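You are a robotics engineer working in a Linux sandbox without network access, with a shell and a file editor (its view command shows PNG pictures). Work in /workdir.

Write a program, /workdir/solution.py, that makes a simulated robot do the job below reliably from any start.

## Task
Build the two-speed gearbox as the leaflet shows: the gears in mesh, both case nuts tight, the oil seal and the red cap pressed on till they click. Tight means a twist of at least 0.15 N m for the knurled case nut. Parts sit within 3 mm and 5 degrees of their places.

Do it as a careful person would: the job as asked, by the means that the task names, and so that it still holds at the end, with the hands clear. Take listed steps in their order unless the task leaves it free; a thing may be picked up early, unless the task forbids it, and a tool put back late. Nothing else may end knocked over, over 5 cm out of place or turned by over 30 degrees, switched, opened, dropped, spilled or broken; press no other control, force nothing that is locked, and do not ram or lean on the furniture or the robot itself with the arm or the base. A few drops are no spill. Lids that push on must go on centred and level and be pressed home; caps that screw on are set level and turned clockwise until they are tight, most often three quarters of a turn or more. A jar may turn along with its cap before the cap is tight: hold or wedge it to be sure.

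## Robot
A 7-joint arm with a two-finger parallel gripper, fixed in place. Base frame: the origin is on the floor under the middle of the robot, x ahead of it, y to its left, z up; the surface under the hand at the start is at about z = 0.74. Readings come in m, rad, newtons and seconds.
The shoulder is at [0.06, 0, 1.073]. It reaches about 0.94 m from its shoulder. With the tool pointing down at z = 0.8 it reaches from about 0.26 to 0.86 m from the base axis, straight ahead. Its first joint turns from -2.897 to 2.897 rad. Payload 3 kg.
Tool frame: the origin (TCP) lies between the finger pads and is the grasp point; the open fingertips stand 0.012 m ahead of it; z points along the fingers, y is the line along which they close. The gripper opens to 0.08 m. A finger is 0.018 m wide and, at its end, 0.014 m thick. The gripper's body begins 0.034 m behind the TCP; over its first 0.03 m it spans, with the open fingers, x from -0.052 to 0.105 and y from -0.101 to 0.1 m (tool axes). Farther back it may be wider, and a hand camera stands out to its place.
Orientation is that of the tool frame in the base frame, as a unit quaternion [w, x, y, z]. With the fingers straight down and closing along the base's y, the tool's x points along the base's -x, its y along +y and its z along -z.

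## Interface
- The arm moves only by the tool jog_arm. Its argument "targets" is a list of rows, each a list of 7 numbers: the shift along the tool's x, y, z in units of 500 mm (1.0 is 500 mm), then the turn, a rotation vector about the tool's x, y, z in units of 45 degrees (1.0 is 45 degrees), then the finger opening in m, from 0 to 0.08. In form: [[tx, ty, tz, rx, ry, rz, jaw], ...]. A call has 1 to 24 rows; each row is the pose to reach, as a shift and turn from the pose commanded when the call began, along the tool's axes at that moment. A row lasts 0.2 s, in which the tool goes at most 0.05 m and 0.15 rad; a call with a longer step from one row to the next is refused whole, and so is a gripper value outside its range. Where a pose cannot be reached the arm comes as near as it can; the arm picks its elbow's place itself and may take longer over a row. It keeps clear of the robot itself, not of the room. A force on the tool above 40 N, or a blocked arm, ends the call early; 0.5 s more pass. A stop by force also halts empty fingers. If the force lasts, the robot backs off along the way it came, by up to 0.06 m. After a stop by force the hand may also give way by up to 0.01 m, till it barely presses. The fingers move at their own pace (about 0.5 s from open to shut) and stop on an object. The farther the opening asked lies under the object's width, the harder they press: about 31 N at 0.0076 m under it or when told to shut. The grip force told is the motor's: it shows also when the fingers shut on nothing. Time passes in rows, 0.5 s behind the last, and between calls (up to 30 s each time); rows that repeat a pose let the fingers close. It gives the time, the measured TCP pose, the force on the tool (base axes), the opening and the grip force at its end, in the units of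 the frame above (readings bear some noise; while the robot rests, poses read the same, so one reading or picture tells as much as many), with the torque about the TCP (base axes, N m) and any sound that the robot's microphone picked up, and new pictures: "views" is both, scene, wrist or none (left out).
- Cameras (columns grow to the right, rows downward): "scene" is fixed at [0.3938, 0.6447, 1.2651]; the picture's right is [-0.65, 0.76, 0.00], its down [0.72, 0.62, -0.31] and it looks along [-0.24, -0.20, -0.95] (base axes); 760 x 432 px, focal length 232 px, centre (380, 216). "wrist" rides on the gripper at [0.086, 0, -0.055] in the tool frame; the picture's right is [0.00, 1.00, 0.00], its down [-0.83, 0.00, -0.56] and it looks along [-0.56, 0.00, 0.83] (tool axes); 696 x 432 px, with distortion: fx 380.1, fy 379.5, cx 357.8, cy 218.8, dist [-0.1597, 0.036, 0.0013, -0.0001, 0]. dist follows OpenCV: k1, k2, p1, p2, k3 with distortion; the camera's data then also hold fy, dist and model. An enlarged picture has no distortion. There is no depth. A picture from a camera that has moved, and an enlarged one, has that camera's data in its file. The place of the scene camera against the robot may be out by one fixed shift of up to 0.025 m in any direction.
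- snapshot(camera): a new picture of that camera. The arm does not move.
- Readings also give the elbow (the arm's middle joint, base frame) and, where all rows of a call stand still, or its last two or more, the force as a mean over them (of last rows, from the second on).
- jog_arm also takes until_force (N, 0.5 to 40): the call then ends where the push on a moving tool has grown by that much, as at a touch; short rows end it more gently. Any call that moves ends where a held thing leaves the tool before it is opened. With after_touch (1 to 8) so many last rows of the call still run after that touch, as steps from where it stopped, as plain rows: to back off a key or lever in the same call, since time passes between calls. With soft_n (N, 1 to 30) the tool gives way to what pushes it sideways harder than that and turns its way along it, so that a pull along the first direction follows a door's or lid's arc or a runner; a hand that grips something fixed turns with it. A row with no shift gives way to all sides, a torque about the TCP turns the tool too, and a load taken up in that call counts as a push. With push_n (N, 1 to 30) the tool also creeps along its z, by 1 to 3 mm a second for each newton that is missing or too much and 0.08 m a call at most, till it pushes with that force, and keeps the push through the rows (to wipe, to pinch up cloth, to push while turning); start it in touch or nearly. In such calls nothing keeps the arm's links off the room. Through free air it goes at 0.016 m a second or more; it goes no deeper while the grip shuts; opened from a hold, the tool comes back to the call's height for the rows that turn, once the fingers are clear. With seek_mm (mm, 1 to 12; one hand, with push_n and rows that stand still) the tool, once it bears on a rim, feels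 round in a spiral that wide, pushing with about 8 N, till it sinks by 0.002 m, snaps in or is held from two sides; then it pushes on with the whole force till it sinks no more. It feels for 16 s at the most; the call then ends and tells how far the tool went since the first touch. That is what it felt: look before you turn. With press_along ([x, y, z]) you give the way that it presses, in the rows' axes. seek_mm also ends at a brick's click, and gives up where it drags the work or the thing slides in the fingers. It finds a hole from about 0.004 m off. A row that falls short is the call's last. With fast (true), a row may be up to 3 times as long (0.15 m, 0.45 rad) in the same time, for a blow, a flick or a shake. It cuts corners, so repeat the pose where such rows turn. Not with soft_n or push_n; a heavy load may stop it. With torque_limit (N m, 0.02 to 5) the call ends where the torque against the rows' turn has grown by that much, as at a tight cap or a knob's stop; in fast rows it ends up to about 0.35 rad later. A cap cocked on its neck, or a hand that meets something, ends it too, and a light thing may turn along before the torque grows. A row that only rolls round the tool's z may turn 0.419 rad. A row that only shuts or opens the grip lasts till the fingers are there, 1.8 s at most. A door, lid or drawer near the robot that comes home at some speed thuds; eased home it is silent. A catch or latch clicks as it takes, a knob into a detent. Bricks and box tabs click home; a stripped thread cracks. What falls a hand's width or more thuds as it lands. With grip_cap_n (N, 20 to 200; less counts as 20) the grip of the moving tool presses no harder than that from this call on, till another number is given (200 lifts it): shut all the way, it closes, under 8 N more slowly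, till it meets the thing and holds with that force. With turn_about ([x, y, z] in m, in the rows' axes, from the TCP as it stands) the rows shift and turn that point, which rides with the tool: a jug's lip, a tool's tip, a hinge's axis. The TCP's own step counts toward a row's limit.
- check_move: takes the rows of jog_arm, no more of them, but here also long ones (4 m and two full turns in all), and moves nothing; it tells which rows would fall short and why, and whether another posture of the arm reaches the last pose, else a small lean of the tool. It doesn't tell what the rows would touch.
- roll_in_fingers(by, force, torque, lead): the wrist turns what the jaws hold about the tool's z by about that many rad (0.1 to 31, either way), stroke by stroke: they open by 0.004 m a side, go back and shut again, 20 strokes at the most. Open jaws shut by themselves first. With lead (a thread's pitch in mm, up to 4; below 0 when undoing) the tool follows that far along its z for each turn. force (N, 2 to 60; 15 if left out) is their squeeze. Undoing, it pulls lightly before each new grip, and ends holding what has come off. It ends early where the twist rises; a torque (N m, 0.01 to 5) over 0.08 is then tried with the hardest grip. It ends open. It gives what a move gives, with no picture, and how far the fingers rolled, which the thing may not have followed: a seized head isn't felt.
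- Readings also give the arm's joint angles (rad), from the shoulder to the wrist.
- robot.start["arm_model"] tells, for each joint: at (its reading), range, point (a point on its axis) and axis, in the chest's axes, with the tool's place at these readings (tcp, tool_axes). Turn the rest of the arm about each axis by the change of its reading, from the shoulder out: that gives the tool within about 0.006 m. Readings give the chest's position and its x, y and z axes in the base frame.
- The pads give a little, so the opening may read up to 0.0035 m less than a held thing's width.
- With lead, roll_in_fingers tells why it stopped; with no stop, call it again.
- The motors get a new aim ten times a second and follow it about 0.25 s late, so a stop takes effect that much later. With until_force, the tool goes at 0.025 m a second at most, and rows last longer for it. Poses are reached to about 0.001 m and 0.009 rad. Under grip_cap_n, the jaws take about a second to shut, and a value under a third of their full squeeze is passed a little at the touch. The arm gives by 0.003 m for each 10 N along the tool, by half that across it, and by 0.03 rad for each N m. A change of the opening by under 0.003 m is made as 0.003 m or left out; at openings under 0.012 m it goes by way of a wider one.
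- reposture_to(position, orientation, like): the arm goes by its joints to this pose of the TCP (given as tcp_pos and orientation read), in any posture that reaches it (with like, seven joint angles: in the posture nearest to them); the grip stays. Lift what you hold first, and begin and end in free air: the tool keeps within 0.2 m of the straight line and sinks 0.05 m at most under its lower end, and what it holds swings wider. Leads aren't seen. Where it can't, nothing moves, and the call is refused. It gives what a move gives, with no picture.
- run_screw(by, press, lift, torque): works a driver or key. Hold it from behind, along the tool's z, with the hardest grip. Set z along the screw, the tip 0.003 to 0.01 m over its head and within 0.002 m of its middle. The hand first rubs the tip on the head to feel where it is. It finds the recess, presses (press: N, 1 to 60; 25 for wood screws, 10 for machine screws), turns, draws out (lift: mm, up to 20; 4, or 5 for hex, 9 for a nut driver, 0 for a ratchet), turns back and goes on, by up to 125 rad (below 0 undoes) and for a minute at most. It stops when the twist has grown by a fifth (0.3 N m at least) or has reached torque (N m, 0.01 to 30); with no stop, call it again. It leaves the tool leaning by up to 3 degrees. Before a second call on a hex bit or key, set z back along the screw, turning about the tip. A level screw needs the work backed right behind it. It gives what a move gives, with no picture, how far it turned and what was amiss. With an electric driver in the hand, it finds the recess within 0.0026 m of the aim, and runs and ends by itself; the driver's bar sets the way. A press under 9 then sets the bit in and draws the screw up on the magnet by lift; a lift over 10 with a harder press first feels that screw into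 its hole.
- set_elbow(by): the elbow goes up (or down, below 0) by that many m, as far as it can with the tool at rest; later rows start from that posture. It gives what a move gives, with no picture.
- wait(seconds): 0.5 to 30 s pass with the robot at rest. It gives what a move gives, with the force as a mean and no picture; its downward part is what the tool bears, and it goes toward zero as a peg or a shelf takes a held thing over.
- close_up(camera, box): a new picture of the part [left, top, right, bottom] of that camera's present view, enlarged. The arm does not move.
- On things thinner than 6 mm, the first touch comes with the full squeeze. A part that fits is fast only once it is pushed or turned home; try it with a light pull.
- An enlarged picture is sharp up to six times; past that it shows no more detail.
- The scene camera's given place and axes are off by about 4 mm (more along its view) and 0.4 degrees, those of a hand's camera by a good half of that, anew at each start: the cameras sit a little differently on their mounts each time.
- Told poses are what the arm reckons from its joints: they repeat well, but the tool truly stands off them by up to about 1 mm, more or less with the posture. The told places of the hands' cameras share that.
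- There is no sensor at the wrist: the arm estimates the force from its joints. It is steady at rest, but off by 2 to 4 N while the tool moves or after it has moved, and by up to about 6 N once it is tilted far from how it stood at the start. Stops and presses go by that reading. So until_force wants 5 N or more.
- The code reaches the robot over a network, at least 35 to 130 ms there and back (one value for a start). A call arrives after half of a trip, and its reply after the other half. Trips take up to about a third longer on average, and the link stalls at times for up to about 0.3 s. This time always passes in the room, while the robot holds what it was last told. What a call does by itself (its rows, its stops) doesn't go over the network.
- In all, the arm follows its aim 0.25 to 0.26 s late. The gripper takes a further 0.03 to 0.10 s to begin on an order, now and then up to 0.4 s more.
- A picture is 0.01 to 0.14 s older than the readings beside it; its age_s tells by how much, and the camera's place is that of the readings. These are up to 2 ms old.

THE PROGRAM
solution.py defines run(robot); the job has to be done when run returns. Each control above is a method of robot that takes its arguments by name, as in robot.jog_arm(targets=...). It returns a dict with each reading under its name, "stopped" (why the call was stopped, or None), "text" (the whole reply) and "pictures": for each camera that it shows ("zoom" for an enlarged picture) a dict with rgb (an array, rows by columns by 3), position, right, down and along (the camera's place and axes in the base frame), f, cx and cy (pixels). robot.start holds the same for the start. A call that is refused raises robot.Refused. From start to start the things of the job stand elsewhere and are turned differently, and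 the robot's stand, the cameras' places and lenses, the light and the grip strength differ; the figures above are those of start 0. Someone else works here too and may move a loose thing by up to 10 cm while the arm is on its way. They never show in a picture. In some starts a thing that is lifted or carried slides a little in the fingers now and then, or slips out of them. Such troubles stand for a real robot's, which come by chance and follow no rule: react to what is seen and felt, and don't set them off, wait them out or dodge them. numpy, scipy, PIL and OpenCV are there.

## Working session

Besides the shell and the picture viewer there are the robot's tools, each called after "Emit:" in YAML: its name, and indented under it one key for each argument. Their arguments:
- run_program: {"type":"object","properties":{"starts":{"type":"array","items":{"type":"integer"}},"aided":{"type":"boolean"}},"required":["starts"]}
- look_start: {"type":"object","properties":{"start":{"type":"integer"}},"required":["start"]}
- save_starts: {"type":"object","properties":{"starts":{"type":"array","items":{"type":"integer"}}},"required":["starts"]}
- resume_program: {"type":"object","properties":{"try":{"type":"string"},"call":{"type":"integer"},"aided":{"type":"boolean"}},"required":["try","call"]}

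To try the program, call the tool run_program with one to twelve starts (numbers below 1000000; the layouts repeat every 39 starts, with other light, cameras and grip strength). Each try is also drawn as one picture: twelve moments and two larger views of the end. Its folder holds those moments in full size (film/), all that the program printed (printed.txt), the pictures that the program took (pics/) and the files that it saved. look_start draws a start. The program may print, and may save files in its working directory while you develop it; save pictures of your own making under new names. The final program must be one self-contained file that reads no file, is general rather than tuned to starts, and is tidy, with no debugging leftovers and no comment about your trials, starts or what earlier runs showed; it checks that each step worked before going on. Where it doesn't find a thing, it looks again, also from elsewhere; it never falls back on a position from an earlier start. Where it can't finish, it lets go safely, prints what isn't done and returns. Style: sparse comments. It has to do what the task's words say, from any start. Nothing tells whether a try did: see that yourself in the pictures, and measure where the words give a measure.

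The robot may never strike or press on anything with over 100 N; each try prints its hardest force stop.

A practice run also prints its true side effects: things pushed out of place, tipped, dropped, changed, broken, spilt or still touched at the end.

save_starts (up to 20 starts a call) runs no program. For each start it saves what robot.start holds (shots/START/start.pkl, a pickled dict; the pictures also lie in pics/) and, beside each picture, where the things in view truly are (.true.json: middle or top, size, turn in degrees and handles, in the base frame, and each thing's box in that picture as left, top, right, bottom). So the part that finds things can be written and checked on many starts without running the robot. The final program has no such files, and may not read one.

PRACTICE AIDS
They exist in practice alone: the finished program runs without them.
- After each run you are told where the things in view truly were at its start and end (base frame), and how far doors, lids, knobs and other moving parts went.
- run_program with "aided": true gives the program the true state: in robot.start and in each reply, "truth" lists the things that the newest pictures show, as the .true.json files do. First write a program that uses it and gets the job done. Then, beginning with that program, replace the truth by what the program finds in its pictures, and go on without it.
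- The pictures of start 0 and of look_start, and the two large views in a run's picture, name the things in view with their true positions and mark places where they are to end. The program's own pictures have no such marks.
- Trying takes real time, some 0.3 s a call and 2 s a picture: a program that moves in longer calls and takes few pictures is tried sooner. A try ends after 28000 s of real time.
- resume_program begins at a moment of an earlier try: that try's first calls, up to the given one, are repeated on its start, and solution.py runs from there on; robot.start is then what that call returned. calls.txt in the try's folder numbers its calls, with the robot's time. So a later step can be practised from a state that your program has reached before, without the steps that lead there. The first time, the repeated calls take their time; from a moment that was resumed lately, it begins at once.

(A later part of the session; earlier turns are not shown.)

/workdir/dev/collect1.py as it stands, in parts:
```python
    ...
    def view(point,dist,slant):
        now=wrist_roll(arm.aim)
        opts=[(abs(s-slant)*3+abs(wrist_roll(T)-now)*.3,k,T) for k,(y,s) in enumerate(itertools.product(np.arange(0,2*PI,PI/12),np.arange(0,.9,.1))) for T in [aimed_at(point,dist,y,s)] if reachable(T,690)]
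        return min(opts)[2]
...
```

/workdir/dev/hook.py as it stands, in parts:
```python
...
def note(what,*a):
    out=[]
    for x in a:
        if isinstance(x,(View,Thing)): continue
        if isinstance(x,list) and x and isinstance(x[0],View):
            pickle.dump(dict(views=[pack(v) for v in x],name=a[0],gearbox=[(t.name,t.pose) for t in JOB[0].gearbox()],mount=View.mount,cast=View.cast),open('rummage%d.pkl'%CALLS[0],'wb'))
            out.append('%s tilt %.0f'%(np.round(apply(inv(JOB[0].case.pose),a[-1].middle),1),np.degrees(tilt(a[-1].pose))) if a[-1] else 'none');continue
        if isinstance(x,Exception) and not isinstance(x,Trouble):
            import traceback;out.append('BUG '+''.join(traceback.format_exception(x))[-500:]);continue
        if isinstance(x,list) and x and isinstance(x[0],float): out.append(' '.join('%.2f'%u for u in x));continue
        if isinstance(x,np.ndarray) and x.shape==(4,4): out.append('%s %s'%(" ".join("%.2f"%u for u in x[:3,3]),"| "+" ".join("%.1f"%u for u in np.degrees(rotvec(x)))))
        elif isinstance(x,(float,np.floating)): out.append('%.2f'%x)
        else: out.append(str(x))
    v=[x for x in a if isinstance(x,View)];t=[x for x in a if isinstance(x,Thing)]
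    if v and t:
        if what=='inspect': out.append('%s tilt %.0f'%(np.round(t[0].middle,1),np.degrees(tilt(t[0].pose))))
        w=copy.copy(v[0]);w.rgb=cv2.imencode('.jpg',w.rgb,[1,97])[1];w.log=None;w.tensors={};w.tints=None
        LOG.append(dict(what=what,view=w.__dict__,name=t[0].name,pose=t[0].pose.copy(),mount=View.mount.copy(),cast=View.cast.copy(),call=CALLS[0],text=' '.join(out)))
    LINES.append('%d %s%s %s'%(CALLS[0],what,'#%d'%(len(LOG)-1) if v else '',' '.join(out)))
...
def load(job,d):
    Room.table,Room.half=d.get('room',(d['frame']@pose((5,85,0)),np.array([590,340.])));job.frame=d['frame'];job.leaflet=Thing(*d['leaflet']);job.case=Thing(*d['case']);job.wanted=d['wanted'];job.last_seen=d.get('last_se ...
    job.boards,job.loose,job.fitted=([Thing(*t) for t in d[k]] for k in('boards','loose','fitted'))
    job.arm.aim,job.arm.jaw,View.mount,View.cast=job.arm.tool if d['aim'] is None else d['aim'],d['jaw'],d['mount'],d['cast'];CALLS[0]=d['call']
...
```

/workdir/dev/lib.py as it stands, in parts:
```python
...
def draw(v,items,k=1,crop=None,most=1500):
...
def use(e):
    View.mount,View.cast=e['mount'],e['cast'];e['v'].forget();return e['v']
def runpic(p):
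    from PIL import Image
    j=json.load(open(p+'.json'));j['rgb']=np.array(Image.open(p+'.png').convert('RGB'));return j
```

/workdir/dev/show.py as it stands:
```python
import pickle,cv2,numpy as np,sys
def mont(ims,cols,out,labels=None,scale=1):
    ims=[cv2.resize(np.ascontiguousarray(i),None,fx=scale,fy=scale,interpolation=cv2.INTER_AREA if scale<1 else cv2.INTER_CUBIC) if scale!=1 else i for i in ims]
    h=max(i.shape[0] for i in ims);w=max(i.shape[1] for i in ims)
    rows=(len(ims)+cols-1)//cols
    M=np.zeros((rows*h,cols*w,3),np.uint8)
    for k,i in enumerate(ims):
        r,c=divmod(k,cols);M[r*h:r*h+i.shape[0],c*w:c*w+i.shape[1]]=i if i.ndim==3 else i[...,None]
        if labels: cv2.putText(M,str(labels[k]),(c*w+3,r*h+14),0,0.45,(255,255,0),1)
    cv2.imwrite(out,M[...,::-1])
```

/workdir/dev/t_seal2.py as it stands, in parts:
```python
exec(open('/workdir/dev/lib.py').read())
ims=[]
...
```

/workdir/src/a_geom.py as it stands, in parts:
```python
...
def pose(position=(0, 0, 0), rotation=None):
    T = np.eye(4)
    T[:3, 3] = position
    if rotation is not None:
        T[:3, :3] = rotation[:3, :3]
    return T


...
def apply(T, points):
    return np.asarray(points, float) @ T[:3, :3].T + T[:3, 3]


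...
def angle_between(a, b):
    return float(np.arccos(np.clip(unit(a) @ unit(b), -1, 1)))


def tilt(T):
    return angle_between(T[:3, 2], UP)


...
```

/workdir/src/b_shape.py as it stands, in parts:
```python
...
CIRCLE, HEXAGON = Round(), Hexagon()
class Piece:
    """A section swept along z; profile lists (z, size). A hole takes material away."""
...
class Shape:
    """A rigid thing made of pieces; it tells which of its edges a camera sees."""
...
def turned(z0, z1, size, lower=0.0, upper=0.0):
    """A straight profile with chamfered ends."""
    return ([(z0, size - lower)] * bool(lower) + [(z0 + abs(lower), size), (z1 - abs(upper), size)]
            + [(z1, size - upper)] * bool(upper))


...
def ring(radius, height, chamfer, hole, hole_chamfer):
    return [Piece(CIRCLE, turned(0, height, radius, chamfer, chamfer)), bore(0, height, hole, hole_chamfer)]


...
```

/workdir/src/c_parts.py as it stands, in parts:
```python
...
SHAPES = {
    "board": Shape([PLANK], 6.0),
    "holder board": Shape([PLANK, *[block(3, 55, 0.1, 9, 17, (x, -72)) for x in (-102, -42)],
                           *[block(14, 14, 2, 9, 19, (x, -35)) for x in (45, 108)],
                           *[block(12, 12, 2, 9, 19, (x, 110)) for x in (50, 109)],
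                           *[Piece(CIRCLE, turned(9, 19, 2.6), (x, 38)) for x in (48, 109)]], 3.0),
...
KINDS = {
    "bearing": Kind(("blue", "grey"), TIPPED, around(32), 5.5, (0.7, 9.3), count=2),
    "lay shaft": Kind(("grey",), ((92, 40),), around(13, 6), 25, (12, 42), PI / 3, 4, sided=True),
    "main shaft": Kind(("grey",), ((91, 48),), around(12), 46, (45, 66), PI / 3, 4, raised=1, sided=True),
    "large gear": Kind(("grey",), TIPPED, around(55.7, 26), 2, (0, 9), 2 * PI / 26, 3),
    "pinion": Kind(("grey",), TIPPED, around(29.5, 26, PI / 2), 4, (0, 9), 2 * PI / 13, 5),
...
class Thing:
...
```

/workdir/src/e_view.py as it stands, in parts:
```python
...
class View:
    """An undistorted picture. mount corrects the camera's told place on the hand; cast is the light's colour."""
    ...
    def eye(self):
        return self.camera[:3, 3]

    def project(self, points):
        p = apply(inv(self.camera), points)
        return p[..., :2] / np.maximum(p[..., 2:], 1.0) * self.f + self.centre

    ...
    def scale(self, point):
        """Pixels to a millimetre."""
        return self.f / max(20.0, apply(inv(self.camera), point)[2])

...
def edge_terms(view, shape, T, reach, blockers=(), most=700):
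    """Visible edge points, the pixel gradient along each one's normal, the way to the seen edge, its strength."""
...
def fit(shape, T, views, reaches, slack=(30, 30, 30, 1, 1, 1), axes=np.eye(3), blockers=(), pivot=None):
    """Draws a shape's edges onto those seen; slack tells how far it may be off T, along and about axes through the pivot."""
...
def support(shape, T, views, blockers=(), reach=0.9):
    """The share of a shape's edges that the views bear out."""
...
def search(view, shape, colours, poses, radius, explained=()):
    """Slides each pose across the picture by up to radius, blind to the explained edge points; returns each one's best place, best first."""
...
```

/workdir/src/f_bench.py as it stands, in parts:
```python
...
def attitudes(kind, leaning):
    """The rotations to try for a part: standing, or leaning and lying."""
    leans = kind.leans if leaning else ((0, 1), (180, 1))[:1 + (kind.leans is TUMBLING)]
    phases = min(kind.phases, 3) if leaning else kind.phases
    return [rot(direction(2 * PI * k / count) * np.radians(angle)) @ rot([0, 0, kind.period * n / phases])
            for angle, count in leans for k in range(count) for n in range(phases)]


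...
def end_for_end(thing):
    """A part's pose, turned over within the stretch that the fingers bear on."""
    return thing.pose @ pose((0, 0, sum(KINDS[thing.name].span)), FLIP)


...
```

```bash
cd /workdir; cat src/e_view.py | sed -n 1,240p; python3 - <<'E'
import pickle
L=pickle.load(open('v/sided.pkl','rb'))
print(len(L));e=L[0];print({k:(type(v),) for k,v in e.items()})
import collections
print(collections.Counter((e['what'] if 'what' in e else None, e.get('name')) for e in L))
E
```

```text
# ---------------------------------------------------------------- seeing

TINTS = {"wood": (0.17, -0.37), "table": (-0.25, -0.21), "grey": (0.0, -0.06), "brass": (0.22, -0.7),
         "bronze": (0.55, -0.55), "brown": (0.37, -0.38), "green": (-0.43, -0.34), "deep green": (-0.65, -0.24),
         "blue": (-0.22, 0.27), "red": (0.85, -0.05)}


class View:
    """An undistorted picture. mount corrects the camera's told place on the hand; cast is the light's colour."""
    mount, cast = np.eye(4), np.zeros(2)

    def __init__(self, picture, tool=None, opening=80.0):
        self.rgb, self.opening = picture["rgb"], opening
        self.f, self.centre = float(picture["f"]), np.array([picture["cx"], picture["cy"]]) - 0.5
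        axes = Rotation.from_matrix(np.c_[picture["right"], picture["down"], picture["along"]]).as_matrix()
        self.tool = None if tool is None else pose(tool[:3, 3], axes @ CAMERA[:3, :3].T)
        self.told = pose(1000 * np.asarray(picture["position"]), axes) if tool is None else self.tool @ CAMERA
        self.forget()

    def forget(self):
        self.size = np.array(self.rgb.shape[1::-1])
        self.log = np.log(self.rgb.astype(np.float32) + 14)
        self.tensors, self.tints = {}, None

    def cropped(self, point, half, scale):
        """The part round a point, with scale pixels to a millimetre."""
        crop, k, size = copy.copy(self), scale / self.scale(point), 2 * int(half * scale) + 1
        offset = size // 2 - k * self.project(point)
        smooth = cv2.GaussianBlur(self.rgb, (0, 0), 0.4 / k) if k < 0.8 else self.rgb
        crop.rgb = cv2.warpAffine(smooth, np.c_[k * np.eye(2), offset], (size, size), borderMode=cv2.BORDER_REPLICATE)
        crop.f, crop.centre = k * self.f, k * self.centre + offset
        crop.forget()
        return crop

    def chroma(self):
        smooth = cv2.GaussianBlur(self.log, (0, 0), 0.9)
        return smooth[..., ::2] - smooth[..., 1:2] - View.cast.astype(np.float32)

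    def tint(self, *names):
        """How likely each pixel has one of these colours."""
        if self.tints is None:
            red, blue = cv2.split(self.chroma())
            odds = [np.exp(-np.minimum((np.square(red - r) + np.square(blue - b)) / 0.012, 80)) for r, b in TINTS.values()]
            total = sum(odds)
            self.tints = {name: np.uint8(255 * odd / total + 0.5) for name, odd in zip(TINTS, odds)}
        return sum(self.tints[name] / np.float32(255) for name in names)

    @property
    def camera(self):
        return self.told if self.tool is None else self.told @ View.mount

    @property
    def eye(self):
        return self.camera[:3, 3]

    def project(self, points):
        p = apply(inv(self.camera), points)
        return p[..., :2] / np.maximum(p[..., 2:], 1.0) * self.f + self.centre

    def onto(self, pixels, height):
        """Where the rays through the pixels meet a level plane."""
        pixels = np.asarray(pixels, float)
        rays = np.concatenate([(pixels - self.centre) / self.f, np.ones_like(pixels[..., :1])], -1) @ self.camera[:3, :3].T
        return self.eye + rays * (height - self.eye[2]) / np.minimum(rays[..., 2:], -0.05)

    def scale(self, point):
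        """Pixels to a millimetre."""
        return self.f / max(20.0, apply(inv(self.camera), point)[2])

    def shows(self, points, margin=3):
        """Which points are in the picture and not behind a finger."""
        pixels = self.project(points)
        shown = ((pixels > margin) & (pixels < self.size - 1 - margin)).all(-1)
        if self.tool is None:
            return shown
        eye = apply(inv(self.tool), self.eye)
        rays = apply(inv(self.tool), points) - eye
        rays[np.abs(rays) < 1e-6] = 1e-6
        for side in (1, -1):
            for near, far, back, front in ((0.3, 15.5, -9.0, TIP + 0.5), (9.0, 40.0, -45.0, -4.0)):
                a = (np.array([-10, side * (self.opening / 2 + near), back]) - eye) / rays
                b = (np.array([10, side * (self.opening / 2 + far), front]) - eye) / rays
                enter, leave = np.minimum(a, b).max(-1), np.maximum(a, b).min(-1)
                shown &= (enter > leave) | (enter > 1)
        return shown

    def sample(self, image, pixels):
        pixels = np.asarray(pixels, np.float32)
        flat = pixels.reshape(-1, 1, 2) if pixels.ndim < 3 else pixels
        values = cv2.remap(image, flat[..., 0], flat[..., 1], cv2.INTER_LINEAR, borderMode=cv2.BORDER_REPLICATE)
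        return values.reshape(pixels.shape[:-1] + image.shape[2:])

    def tensor(self, blur):
        if blur not in self.tensors:
            smooth = cv2.GaussianBlur(self.log, (0, 0), blur)
            gx, gy = (cv2.Sobel(smooth, -1, *order) * (blur / 8) for order in ((1, 0), (0, 1)))
            self.tensors[blur] = np.dstack([(gx * gx).sum(2), (gx * gy).sum(2), (gy * gy).sum(2)])
        return self.tensors[blur]

    def normals(self, points, tangents):
        along = unit(self.project(points + 0.1 * tangents) - self.project(points))
        return np.c_[-along[:, 1], along[:, 0]]

    def match(self, points, tangents, reach):
        """For each model edge point: its normal, the way to the likeliest edge along it, and that edge's strength."""
        n = self.normals(points, tangents)
        blur = 0.9 if reach < 6 else 1.4 if reach < 14 else 2.5
        step = 0.6 * blur
        ways = np.arange(-int(reach / step) - 1, int(reach / step) + 2) * step
        J = self.sample(self.tensor(blur), self.project(points)[:, None] + n[:, None] * ways[:, None])
        across = J[..., 0] * n[:, :1] ** 2 + 2 * J[..., 1] * n[:, :1] * n[:, 1:] + J[..., 2] * n[:, 1:] ** 2
        edge = np.sqrt(np.maximum(3 * across - 2 * (J[..., 0] + J[..., 2]), 0))
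        a, b, c = edge[:, :-2], edge[:, 1:-1], edge[:, 2:]
        strength = b * b / (b * b + 0.025 ** 2) * ((b >= a) & (b > c))
        best = np.arange(len(n)), np.argmax(strength * np.exp(-2 * (ways[1:-1] / reach) ** 2), 1)
        finer = np.clip(0.5 * (a - c)[best] / np.minimum((a - 2 * b + c)[best], -1e-9), -0.5, 0.5)
        return n, ways[1:-1][best[1]] + step * finer, strength[best]


def in_sight(view, points, blockers):
    shown = view.shows(points)
    for other in blockers:
        shown[shown] = ~other.shape.hides(apply(inv(other.pose), points[shown]), apply(inv(other.pose), view.eye))
    return shown


def edge_terms(view, shape, T, reach, blockers=(), most=700):
    """Visible edge points, the pixel gradient along each one's normal, the way to the seen edge, its strength."""
    points, tangents = shape.edges(apply(inv(T), view.eye), most)
    points, tangents = apply(T, points), tangents @ T[:3, :3].T
    shown = in_sight(view, points, blockers)
    points, tangents = points[shown], tangents[shown]
    if len(points) < 8:
        return np.zeros((0, 3)), np.zeros((0, 3)), np.zeros(0), np.zeros(0)
    n, ways, strength = view.match(points, tangents, max(2.0, reach * view.scale(points.mean(0))))
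    p = apply(inv(view.camera), points)
    gradient = np.c_[n, -np.sum(n * p[:, :2], 1) / p[:, 2]] * (view.f / p[:, 2:])
    return points, gradient @ view.camera[:3, :3].T, ways, strength


def robust_step(rows, ways, weights, cuts, prior, pull):
    step = np.zeros(rows.shape[1])
    for _ in range(6):
        w = weights / (1 + ((ways - rows @ step) / cuts) ** 2)
        step = np.linalg.solve(rows.T @ (rows * w[:, None]) + prior, rows.T @ (w * ways) + prior @ pull)
    return step


def nudged(T, step, about):
    return pose(about + step[:3], rot(step[3:6])) @ shifted(T, -about)


def fit(shape, T, views, reaches, slack=(30, 30, 30, 1, 1, 1), axes=np.eye(3), blockers=(), pivot=None):
    """Draws a shape's edges onto those seen; slack tells how far it may be off T, along and about axes through the pivot."""
    start, frame, pivot = T, np.kron(np.eye(2), axes[:3, :3]), shape.middle if pivot is None else pivot
    prior = frame @ np.diag(1 / np.square(slack)) @ frame.T
    for reach in reaches:
        middle, stack = apply(T, pivot), []
        for view in views:
            points, gradient, ways, strength = edge_terms(view, shape, T, reach, blockers)
            cut = np.full(len(ways), max(0.6, reach * view.scale(middle) / 4))
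            stack.append((np.c_[gradient, np.cross(points - middle, gradient)], ways, strength * 60 / (len(ways) + 30) / cut ** 2, cut))
        pull = np.r_[apply(start, pivot) - middle, rotvec(start @ inv(T))]
        T = nudged(T, robust_step(*map(np.concatenate, zip(*stack)), prior, pull), middle)
    return T


def support(shape, T, views, blockers=(), reach=0.9):
    """The share of a shape's edges that the views bear out."""
    shares = []
    for view in views:
        ways, strength = edge_terms(view, shape, T, reach, blockers)[2:]
        shares += list(strength * np.exp(-(ways / max(1.2, 0.45 * reach * view.scale(T[:3, 3]))) ** 2))
    return float(np.sum(shares) / (len(shares) + 8))


def calibrate(shape, T, views):
    """Finds the camera's true place on the hand together with the pose of a thing that stands on the table."""
    slack = np.r_[30, 30, 0.3, 0.002, 0.002, 1, 3, 3, 5, 0.006, 0.006, 0.006, np.full(3 * len(views), 0.3)]
    total, terms = np.zeros(len(slack)), []
    for view in views:
        own = search(view, shape, ("grey", "blue"), [T @ spin(turn) for turn in (0, -0.02, 0.02)], 12)[0]
        own = fit(shape, own, [view], (4, 3, 2, 1.5, 1, 0.8, 0.6), (9, 9, 9, 0.02, 0.02, 0.1))
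        points, gradient, ways, strength = edge_terms(view, shape, own, 0.6, most=2500)
        terms.append((apply(inv(own), points), apply(inv(view.camera), points), gradient @ view.camera[:3, :3], ways, strength))
    for cut in (30, 5, 1, 0.7):
        stack = []
        for k, (view, (model, seen, slope, ways, strength)) in enumerate(zip(views, terms)):
            points, gradient = apply(T, model), slope @ view.camera[:3, :3].T
            each = np.zeros((len(ways), len(views), 3))
            each[:, k] = gradient
            rows = np.c_[gradient, np.cross(points - T[:3, 3], gradient), -slope, -np.cross(seen, slope), each.reshape(len(ways), -1)]
            ways = ways + np.sum(slope * (seen - apply(inv(view.camera), points)), 1)
            stack.append((rows, ways, strength * 500 / (len(ways) + 30), np.full(len(ways), cut)))
        step = robust_step(*map(np.concatenate, zip(*stack)), np.diag(slack ** -2.0), -total)
        total[:12] += step[:12]
        T = nudged(T, step, T[:3, 3])
        View.mount = View.mount @ pose(step[6:9], rot(step[9:12]))
    return T


def search(view, shape, colours, poses, radius, explained=()):
    """Slides each pose across the picture by up to radius, blind to the explained edge points; returns each one's best place, best first."""
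    middle = apply(poses[0], shape.middle)
    scale = np.clip(34 / shape.extent, 0.7, 2.4)
    crop = view.cropped(middle, 1.5 * shape.extent + radius + 12, scale)
    J, maps = crop.tensor(0.9).copy(), []
    for x, y in np.round(crop.project(np.reshape(explained, (-1, 3)))).astype(int).tolist():
        cv2.circle(J, (x, y), 2, (0, 0, 0), -1)
    for c, s in (direction(k * PI / 8)[:2] for k in range(8)):
        edge = np.maximum(3 * (J[..., 0] * c * c + 2 * J[..., 1] * c * s + J[..., 2] * s * s) - 2 * (J[..., 0] + J[..., 2]), 0)
        edge = np.float32(edge / (edge + 0.035 ** 2))
        maps.append(0.5 * (edge + cv2.dilate(edge, np.ones((3, 3)))) - 0.6 * cv2.blur(edge, (11, 11)))
    reach = int(radius * scale)
    windows = np.lib.stride_tricks.sliding_window_view(np.array(maps + [crop.tint(*colours)]), (2 * reach + 1,) * 2, (1, 2))

    def mean(channel, pixels):
        x, y = np.clip(np.round(pixels).astype(int) - reach, 0, windows.shape[1] - 1).T
        return windows[channel, y, x].mean(0)

    found = []
    for T in poses:
        points, tangents = shape.edges(apply(inv(T), view.eye), 300)
        points = apply(T, points)
        n = crop.normals(points, tangents @ T[:3, :3].T)
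        score = mean(np.round(np.arctan2(n[:, 1], n[:, 0]) * 8 / PI).astype(int) % 8, crop.project(points))
        score += 0.25 * mean(8, crop.project(apply(T, shape.filling))) - 0.2 * mean(8, surround(crop, shape, T))
        y, x = np.unravel_index(score.argmax(), score.shape)
        middle = apply(T, shape.middle)
        found.append((score.max(), shifted(T, crop.onto(crop.project(middle) + [x - reach, y - reach], middle[2]) - middle)))
    return [T for _, T in sorted(found, key=lambda pair: -pair[0])]


def surround(view, shape, T):
    """Pixels just outside a shape's outline."""
    pixels = view.project(apply(T, shape.points))
    ways = np.array([direction(k * PI / 12)[:2] for k in range(24)])
    return pixels[np.argmax(pixels @ ways.T, 0)] + ways * (1.5 + 1.5 * view.scale(T[:3, 3]))


322
{'what': (<class 'str'>,), 'view': (<class 'dict'>,), 'name': (<class 'str'>,), 'pose': (<class 'numpy.ndarray'>,), 'mount': (<class 'numpy.ndarray'>,), 'cast': (<class 'numpy.ndarray'>,), 'call': (<class 'int'>,), 'text': (<class 'str'>,), 'run': (<class 'str'>,), 'i': (<class 'int'>,)}
Counter({('inspect', 'nut'): 112, ('inspect', 'seal'): 76, ('held', 'nut'): 66, ('inspect', 'cap'): 34, ('held', 'cap'): 19, ('held', 'seal'): 15})
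```

```bash
cd /workdir; cp -r src bak/src_08; cat > dev/t_seal.py <<'E'
exec(open('/workdir/dev/lib.py').read())
SH=Shape([Piece(CIRCLE, turned(0, 8, 10.95, 0.7, 0.7)), Piece(CIRCLE, turned(0, 8, 6.25, -1.0, -0.3), hole=True)], 1.0)
SHAPES['seal']=SH
def we(thing,view,tell,tol):
    seen = [edge_terms(view, thing.shape, T, 0.7) for T in (thing.pose, end_for_end(thing))]
    pixels, scores = [view.project(points) / view.scale(thing.middle) for points, *_ in seen], []
    for own, other, (_, _, ways, strength) in zip(pixels, pixels[::-1], seen):
        telling = KDTree(other).query(own)[0] > tell if len(other) else np.zeros(len(own), bool)
        scores.append(np.sum((strength * np.exp(-(ways / view.scale(thing.middle) / tol) ** 2))[telling]) / (telling.sum() + 8))
    return scores[1] - scores[0]
L=[e for e in pickle.load(open('v/sided.pkl','rb')) if e['name']=='seal']
for e in L:
    v=View.__new__(View);v.__dict__.update(e['view']);v.rgb=v.rgb if v.rgb.ndim==3 else cv2.imdecode(v.rgb,1);e['v']=v
    v=use(e);T=e['pose']
    t=Thing('seal',T)
    if T[2,2]<0: t.pose=end_for_end(t)
    s0=support(SH,t.pose,[v])
    t.pose=fit(SH,t.pose,[v],(1,.7,.5),(1,1,1,.02,.02,.1))
    print(e['run'],e['i'],e['what'],'tilt %.0f'%np.degrees(tilt(t.pose)),'scale %.1f'%v.scale(t.middle),'view %.0f'%np.degrees(angle_between(t.pose[:3,2],v.eye-t.middle)),'sup %.2f %.2f'%(s0,support(SH,end_for_end(t),[v])),np.round([we(t,v,a,b) for a,b in((.9,.4),(.55,.25),(.4,.25),(.4,.18))],2))
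E
python3 dev/t_seal.py
```

```text
036_start17 123 inspect tilt 0 scale 7.7 view 37 sup 0.84 0.68 [ 0.   -0.44 -0.55 -0.59]
036_start17 124 held tilt 0 scale 11.6 view 56 sup 0.83 0.67 [ 0.   -0.56 -0.6  -0.6 ]
036_start17 125 inspect tilt 0 scale 7.7 view 33 sup 0.83 0.69 [ 0.   -0.41 -0.53 -0.55]
036_start17 126 held tilt 0 scale 11.5 view 52 sup 0.84 0.65 [ 0.   -0.56 -0.66 -0.67]
036_start2 133 inspect tilt 0 scale 7.7 view 35 sup 0.84 0.69 [ 0.   -0.38 -0.55 -0.56]
036_start2 134 held tilt 0 scale 11.4 view 53 sup 0.83 0.65 [ 0.   -0.56 -0.65 -0.64]
036_start28 116 inspect tilt 0 scale 7.8 view 5 sup 0.83 0.72 [ 0.   -0.22 -0.4  -0.33]
036_start28 117 inspect tilt 0 scale 7.8 view 5 sup 0.82 0.71 [ 0.   -0.37 -0.46 -0.41]
036_start28 118 inspect tilt 0 scale 7.8 view 5 sup 0.82 0.71 [ 0.   -0.4  -0.56 -0.53]
036_start28 119 inspect tilt 0 scale 7.8 view 5 sup 0.82 0.71 [ 0.   -0.24 -0.47 -0.42]
036_start28 120 inspect tilt 0 scale 7.8 view 5 sup 0.82 0.71 [ 0.   -0.3  -0.49 -0.45]
036_start28 121 inspect tilt 0 scale 7.8 view 5 sup 0.82 0.71 [ 0.   -0.35 -0.54 -0.5 ]
036_start28 122 inspect tilt 0 scale 7.8 view 5 sup 0.82 0.71 [ 0.   -0.39 -0.48 -0.42]
036_start28 123 inspect tilt 0 scale 7.8 view 5 sup 0.82 0.71 [ 0.   -0.31 -0.5  -0.45]
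036_start28 124 inspect tilt 0 scale 7.8 view 5 sup 0.83 0.72 [ 0.   -0.25 -0.37 -0.3 ]
036_start28 125 inspect tilt 0 scale 7.8 view 5 sup 0.82 0.71 [ 0.   -0.36 -0.54 -0.48]
036_start28 126 inspect tilt 1 scale 7.8 view 5 sup 0.82 0.71 [ 0.   -0.36 -0.43 -0.36]
036_start28 127 inspect tilt 0 scale 7.8 view 5 sup 0.81 0.71 [ 0.   -0.3  -0.49 -0.44]
036_start28 128 inspect tilt 0 scale 7.8 view 5 sup 0.82 0.71 [ 0.   -0.23 -0.46 -0.41]
036_start28 129 inspect tilt 0 scale 7.8 view 5 sup 0.82 0.71 [ 0.   -0.37 -0.53 -0.48]
036_start28 130 inspect tilt 0 scale 7.8 view 5 sup 0.82 0.71 [ 0.   -0.3  -0.52 -0.48]
036_start28 131 inspect tilt 0 scale 7.8 view 5 sup 0.83 0.72 [ 0.   -0.3  -0.47 -0.43]
036_start9 114 inspect tilt 0 scale 7.7 view 35 sup 0.82 0.67 [ 0.   -0.43 -0.62 -0.64]
036_start9 115 held tilt 1 scale 11.5 view 54 sup 0.85 0.64 [ 0.   -0.54 -0.68 -0.67]
037_start11 102 inspect tilt 0 scale 7.8 view 35 sup 0.83 0.68 [ 0.   -0.29 -0.53 -0.54]
037_start11 103 held tilt 0 scale 11.5 view 54 sup 0.84 0.65 [ 0.   -0.62 -0.66 -0.66]
037_start14 106 inspect tilt 0 scale 7.7 view 34 sup 0.79 0.65 [ 0.   -0.46 -0.53 -0.53]
037_start14 107 held tilt 0 scale 11.5 view 54 sup 0.83 0.64 [ 0.   -0.59 -0.64 -0.63]
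037_start15 125 inspect tilt 0 scale 7.7 view 1 sup 0.85 0.74 [ 0.   -0.27 -0.33 -0.24]
037_start15 126 held tilt 1 scale 11.3 view 20 sup 0.87 0.76 [ 0.01 -0.32 -0.31 -0.28]
037_start15 127 inspect tilt 0 scale 7.7 view 33 sup 0.81 0.71 [ 0.   -0.31 -0.45 -0.48]
037_start15 128 held tilt 1 scale 11.7 view 52 sup 0.83 0.71 [ 0.   -0.33 -0.53 -0.55]
037_start20 107 inspect tilt 36 scale 7.7 view 67 sup 0.80 0.66 [ 0.   -0.61 -0.53 -0.54]
037_start20 108 inspect tilt 36 scale 7.8 view 51 sup 0.78 0.66 [ 0.   -0.61 -0.56 -0.57]
037_start20 109 inspect tilt 54 scale 7.8 view 86 sup 0.30 0.32 [0. 0. 0. 0.]
037_start20 110 inspect tilt 0 scale 7.8 view 29 sup 0.79 0.66 [ 0.   -0.31 -0.31 -0.26]
037_start20 111 inspect tilt 0 scale 7.8 view 28 sup 0.78 0.66 [ 0.   -0.12 -0.17 -0.11]
037_start20 112 inspect tilt 0 scale 7.8 view 28 sup 0.78 0.66 [ 0.   -0.2  -0.22 -0.17]
037_start20 113 inspect tilt 0 scale 7.8 view 28 sup 0.79 0.67 [ 0.   -0.2  -0.23 -0.18]
037_start20 114 inspect tilt 0 scale 7.8 view 28 sup 0.79 0.66 [ 0.   -0.17 -0.22 -0.18]
037_start20 115 inspect tilt 0 scale 7.8 view 28 sup 0.79 0.66 [ 0.   -0.3  -0.29 -0.24]
037_start20 116 inspect tilt 0 scale 7.8 view 28 sup 0.79 0.65 [ 0.   -0.13 -0.2  -0.16]
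037_start20 117 inspect tilt 0 scale 7.8 view 28 sup 0.79 0.67 [ 0.   -0.21 -0.23 -0.18]
037_start20 118 inspect tilt 0 scale 7.8 view 28 sup 0.78 0.65 [ 0.   -0.22 -0.26 -0.21]
037_start20 119 inspect tilt 0 scale 7.8 view 28 sup 0.78 0.67 [ 0.   -0.15 -0.19 -0.14]
037_start20 120 inspect tilt 0 scale 7.8 view 28 sup 0.79 0.66 [ 0.   -0.12 -0.19 -0.14]
037_start20 121 inspect tilt 0 scale 7.8 view 28 sup 0.79 0.66 [ 0.   -0.1  -0.15 -0.09]
037_start20 122 inspect tilt 0 scale 7.8 view 28 sup 0.79 0.67 [ 0.   -0.26 -0.26 -0.22]
037_start20 123 inspect tilt 0 scale 7.8 view 28 sup 0.78 0.66 [ 0.   -0.29 -0.31 -0.28]
037_start20 124 inspect tilt 0 scale 7.8 view 28 sup 0.79 0.67 [ 0.   -0.23 -0.24 -0.19]
037_start20 125 inspect tilt 0 scale 7.8 view 28 sup 0.79 0.66 [ 0.   -0.22 -0.26 -0.22]
037_start28 111 inspect tilt 0 scale 7.8 view 4 sup 0.89 0.77 [ 0.   -0.07 -0.23 -0.11]
037_start28 112 held tilt 0 scale 11.4 view 14 sup 0.93 0.77 [ 0.   -0.6  -0.66 -0.64]
037_start28 113 inspect tilt 0 scale 7.8 view 32 sup 0.81 0.69 [ 0.   -0.42 -0.45 -0.43]
037_start28 114 held tilt 0 scale 11.7 view 52 sup 0.88 0.68 [ 0.   -0.57 -0.61 -0.61]
037_start7 122 inspect tilt 0 scale 7.7 view 33 sup 0.80 0.70 [ 0.   -0.49 -0.53 -0.56]
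037_start7 123 held tilt 1 scale 11.4 view 53 sup 0.86 0.67 [ 0.   -0.56 -0.69 -0.7 ]
038_start12 180 inspect tilt 0 scale 7.8 view 34 sup 0.83 0.69 [ 0.   -0.39 -0.54 -0.56]
038_start12 181 held tilt 0 scale 11.5 view 53 sup 0.86 0.68 [ 0.   -0.51 -0.61 -0.61]
038_start26 161 inspect tilt 0 scale 7.7 view 4 sup 0.86 0.75 [ 0.   -0.16 -0.18 -0.08]
038_start26 162 held tilt 0 scale 11.2 view 16 sup 0.93 0.78 [ 0.01 -0.52 -0.53 -0.52]
038_start26 163 inspect tilt 0 scale 7.7 view 33 sup 0.81 0.68 [ 0.   -0.38 -0.49 -0.51]
038_start26 170 inspect tilt 0 scale 7.8 view 17 sup 0.86 0.76 [ 0.   -0.2  -0.19 -0.14]
038_start26 171 inspect tilt 0 scale 7.7 view 48 sup 0.76 0.63 [ 0.   -0.34 -0.48 -0.49]
038_start26 172 held tilt 0 scale 11.6 view 72 sup 0.82 0.70 [ 0.   -0.5  -0.52 -0.61]
038_start26 173 inspect tilt 0 scale 7.7 view 34 sup 0.80 0.67 [ 0.   -0.32 -0.49 -0.52]
038_start26 174 held tilt 0 scale 11.5 view 53 sup 0.85 0.68 [ 0.   -0.47 -0.58 -0.59]
038_start4 184 inspect tilt 35 scale 7.8 view 18 sup 0.76 0.68 [ 0.   -0.19 -0.3  -0.24]
038_start4 185 inspect tilt 36 scale 7.7 view 12 sup 0.72 0.63 [ 0.   -0.3  -0.42 -0.37]
038_start4 186 inspect tilt 30 scale 8.0 view 13 sup 0.77 0.67 [ 0.   -0.27 -0.27 -0.22]
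038_start4 187 inspect tilt 30 scale 7.8 view 7 sup 0.70 0.62 [ 0.   -0.25 -0.4  -0.35]
038_start4 188 inspect tilt 33 scale 7.8 view 44 sup 0.80 0.63 [ 0.   -0.4  -0.62 -0.63]
038_start4 189 inspect tilt 33 scale 7.8 view 48 sup 0.82 0.66 [ 0.   -0.53 -0.65 -0.65]
038_start4 190 inspect tilt 22 scale 7.9 view 5 sup 0.69 0.59 [ 0.   -0.24 -0.37 -0.29]
038_start4 191 inspect tilt 66 scale 7.8 view 91 sup 0.53 0.58 [0.   0.   0.11 0.1 ]
038_start4 192 inspect tilt 21 scale 7.6 view 9 sup 0.74 0.66 [ 0.   -0.21 -0.3  -0.22]
038_start4 193 inspect tilt 0 scale 7.8 view 17 sup 0.69 0.60 [ 0.   -0.18 -0.2  -0.16]
038_start4 194 inspect tilt 82 scale 7.9 view 108 sup 0.28 0.27 [ 0.   -0.06 -0.02 -0.01]
038_start4 195 inspect tilt 0 scale 7.8 view 17 sup 0.72 0.65 [ 0.   -0.28 -0.27 -0.24]
038_start4 196 inspect tilt 81 scale 8.1 view 108 sup 0.28 0.28 [0.   0.05 0.06 0.04]
038_start4 197 inspect tilt 0 scale 7.8 view 17 sup 0.70 0.62 [ 0.   -0.19 -0.2  -0.16]
038_start4 198 inspect tilt 82 scale 7.9 view 109 sup 0.26 0.27 [ 0.   -0.01  0.02  0.03]
038_start4 199 inspect tilt 0 scale 7.8 view 17 sup 0.72 0.65 [ 0.   -0.1  -0.1  -0.07]
038_start4 200 inspect tilt 82 scale 7.9 view 109 sup 0.29 0.27 [ 0.   -0.03 -0.05 -0.04]
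038_start4 207 inspect tilt 1 scale 7.8 view 16 sup 0.84 0.74 [ 0.   -0.01 -0.03  0.03]
038_start4 208 inspect tilt 1 scale 7.8 view 22 sup 0.80 0.72 [ 0.   -0.02 -0.04 -0.  ]
038_start4 209 inspect tilt 1 scale 7.8 view 22 sup 0.79 0.70 [ 0.   -0.02 -0.03  0.01]
038_start4 210 inspect tilt 1 scale 7.8 view 22 sup 0.80 0.71 [ 0.    0.01 -0.    0.04]
038_start4 211 inspect tilt 1 scale 7.8 view 22 sup 0.81 0.72 [0.   0.02 0.01 0.04]
038_start4 212 inspect tilt 1 scale 7.8 view 22 sup 0.80 0.72 [ 0.   -0.   -0.04  0.01]
038_start4 213 inspect tilt 1 scale 7.8 view 22 sup 0.80 0.72 [ 0.    0.01 -0.01  0.04]
```

```bash
cd /workdir; ls runs/048_start123/pics | grep png | tail -60 | tr '\n' ' '; python3 - <<'E'
exec(open('/workdir/dev/lib.py').read())
ims=[cv2.resize(runpic(f'runs/048_start123/pics/{n}_zoom')['rgb'],(522,324)) for n in (734,759,762,769,777,784)]
cv2.imwrite('v/m.png',np.vstack([np.hstack(ims[:3]),np.hstack(ims[3:])])[...,::-1])
E
```

```text
491_zoom.png 501_zoom.png 502_zoom.png 504_zoom.png 510_zoom.png 511_zoom.png 520_zoom.png 521_zoom.png 524_zoom.png 530_zoom.png 531_zoom.png 539_zoom.png 540_zoom.png 595_zoom.png 596_zoom.png 618_zoom.png 619_zoom.png 621_zoom.png 627_zoom.png 628_zoom.png 636_zoom.png 637_zoom.png 692_zoom.png 693_zoom.png 708_zoom.png 709_zoom.png 731_zoom.png 732_zoom.png 734_zoom.png 746_zoom.png 747_zoom.png 750_zoom.png 751_zoom.png 753_zoom.png 754_zoom.png 757_zoom.png 759_zoom.png 762_zoom.png 769_zoom.png 777_zoom.png 784_zoom.png 785_zoom.png 792_zoom.png 793_zoom.png 804_zoom.png 805_zoom.png 814_zoom.png 815_zoom.png 824_zoom.png 825_zoom.png 834_zoom.png 835_zoom.png 842_zoom.png 843_zoom.png 851_zoom.png 852_zoom.png 859_zoom.png 860_zoom.png 867_zoom.png 868_zoom.png 
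```

View /workdir/v/m.png

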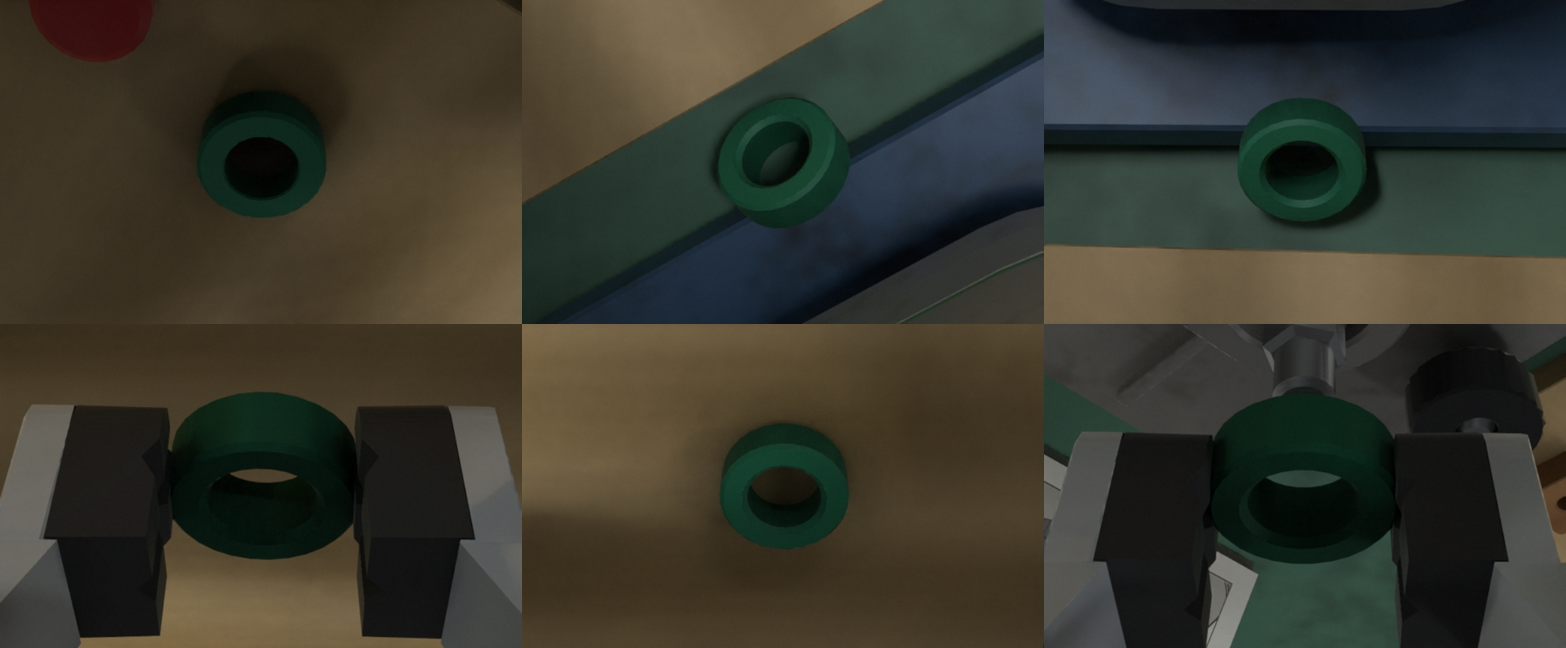

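```bash
cd /workdir; cat > dev/t_seal2.py <<'E'
exec(open('/workdir/dev/t_seal.py').read().split("L=[e")[0])
SYM=Shape(ring(10.95, 8, 0.7, 6.25, 0.35), 1.0)
View.mount=np.eye(4);View.cast=np.zeros(2)
ims=[]
for n in (734,759,762,769,777,784):
    v=View(runpic(f'runs/048_start123/pics/{n}_zoom'))
    best=(-1,None)
    for sc in ((7.7,) if n not in(769,784) else (11.3,)):
        d=v.f/sc
        c=apply(v.camera,np.r_[(np.array([348,216])-v.centre)/v.f*d,d])
        poses=[pose(c,R)@pose(-SH.middle) for R in attitudes(KINDS['seal'],False)+attitudes(KINDS['seal'],True)]
        for T in search(v,SYM,("deep green","green"),poses,8)[:8]:
            T=fit(SYM,T,[v],(3.5,2.5,1.5,1,.7,.5),(9,9,9,.2,.2,.2))
            best=max(best,(support(SYM,T,[v]),T),key=lambda p:p[0])
    t=Thing('seal',best[1])
    if t.pose[2,2]<0: t.pose=end_for_end(t)
    a=Thing('seal',fit(SH,t.pose,[v],(1,.7,.5),(1,1,1,.02,.02,.1)));b=fit(SH,end_for_end(t),[v],(1,.7,.5),(1,1,1,.02,.02,.1))
    print(n,'%.2f'%best[0],'tilt %.0f'%np.degrees(tilt(t.pose)),'sup %.2f %.2f %.2f'%(support(SH,a.pose,[v]),support(SH,end_for_end(a),[v]),support(SH,b,[v])),np.round([we(a,v,x,y) for x,y in((.9,.4),(.55,.25),(.4,.25),(.4,.18))],2))
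    ims.append(draw(v,[(SH,b if n>734 else a.pose)],2,(t.middle,14,500)))
cv2.imwrite('v/m.png',np.vstack([np.hstack(ims[:3]),np.hstack(ims[3:])])[...,::-1])
E
python3 dev/t_seal2.py
```

```text
734 0.81 tilt 1 sup 0.83 0.68 0.69 [ 0.   -0.41 -0.51 -0.52]
759 0.76 tilt 53 sup 0.73 0.82 0.84 [0.   0.45 0.48 0.51]
762 0.76 tilt 53 sup 0.74 0.84 0.84 [0.   0.59 0.48 0.51]
769 0.73 tilt 1 sup 0.68 0.82 0.82 [0.   0.39 0.54 0.54]
777 0.75 tilt 0 sup 0.72 0.80 0.82 [0.   0.39 0.24 0.25]
784 0.70 tilt 1 sup 0.64 0.80 0.81 [0.   0.57 0.6  0.6 ]
```

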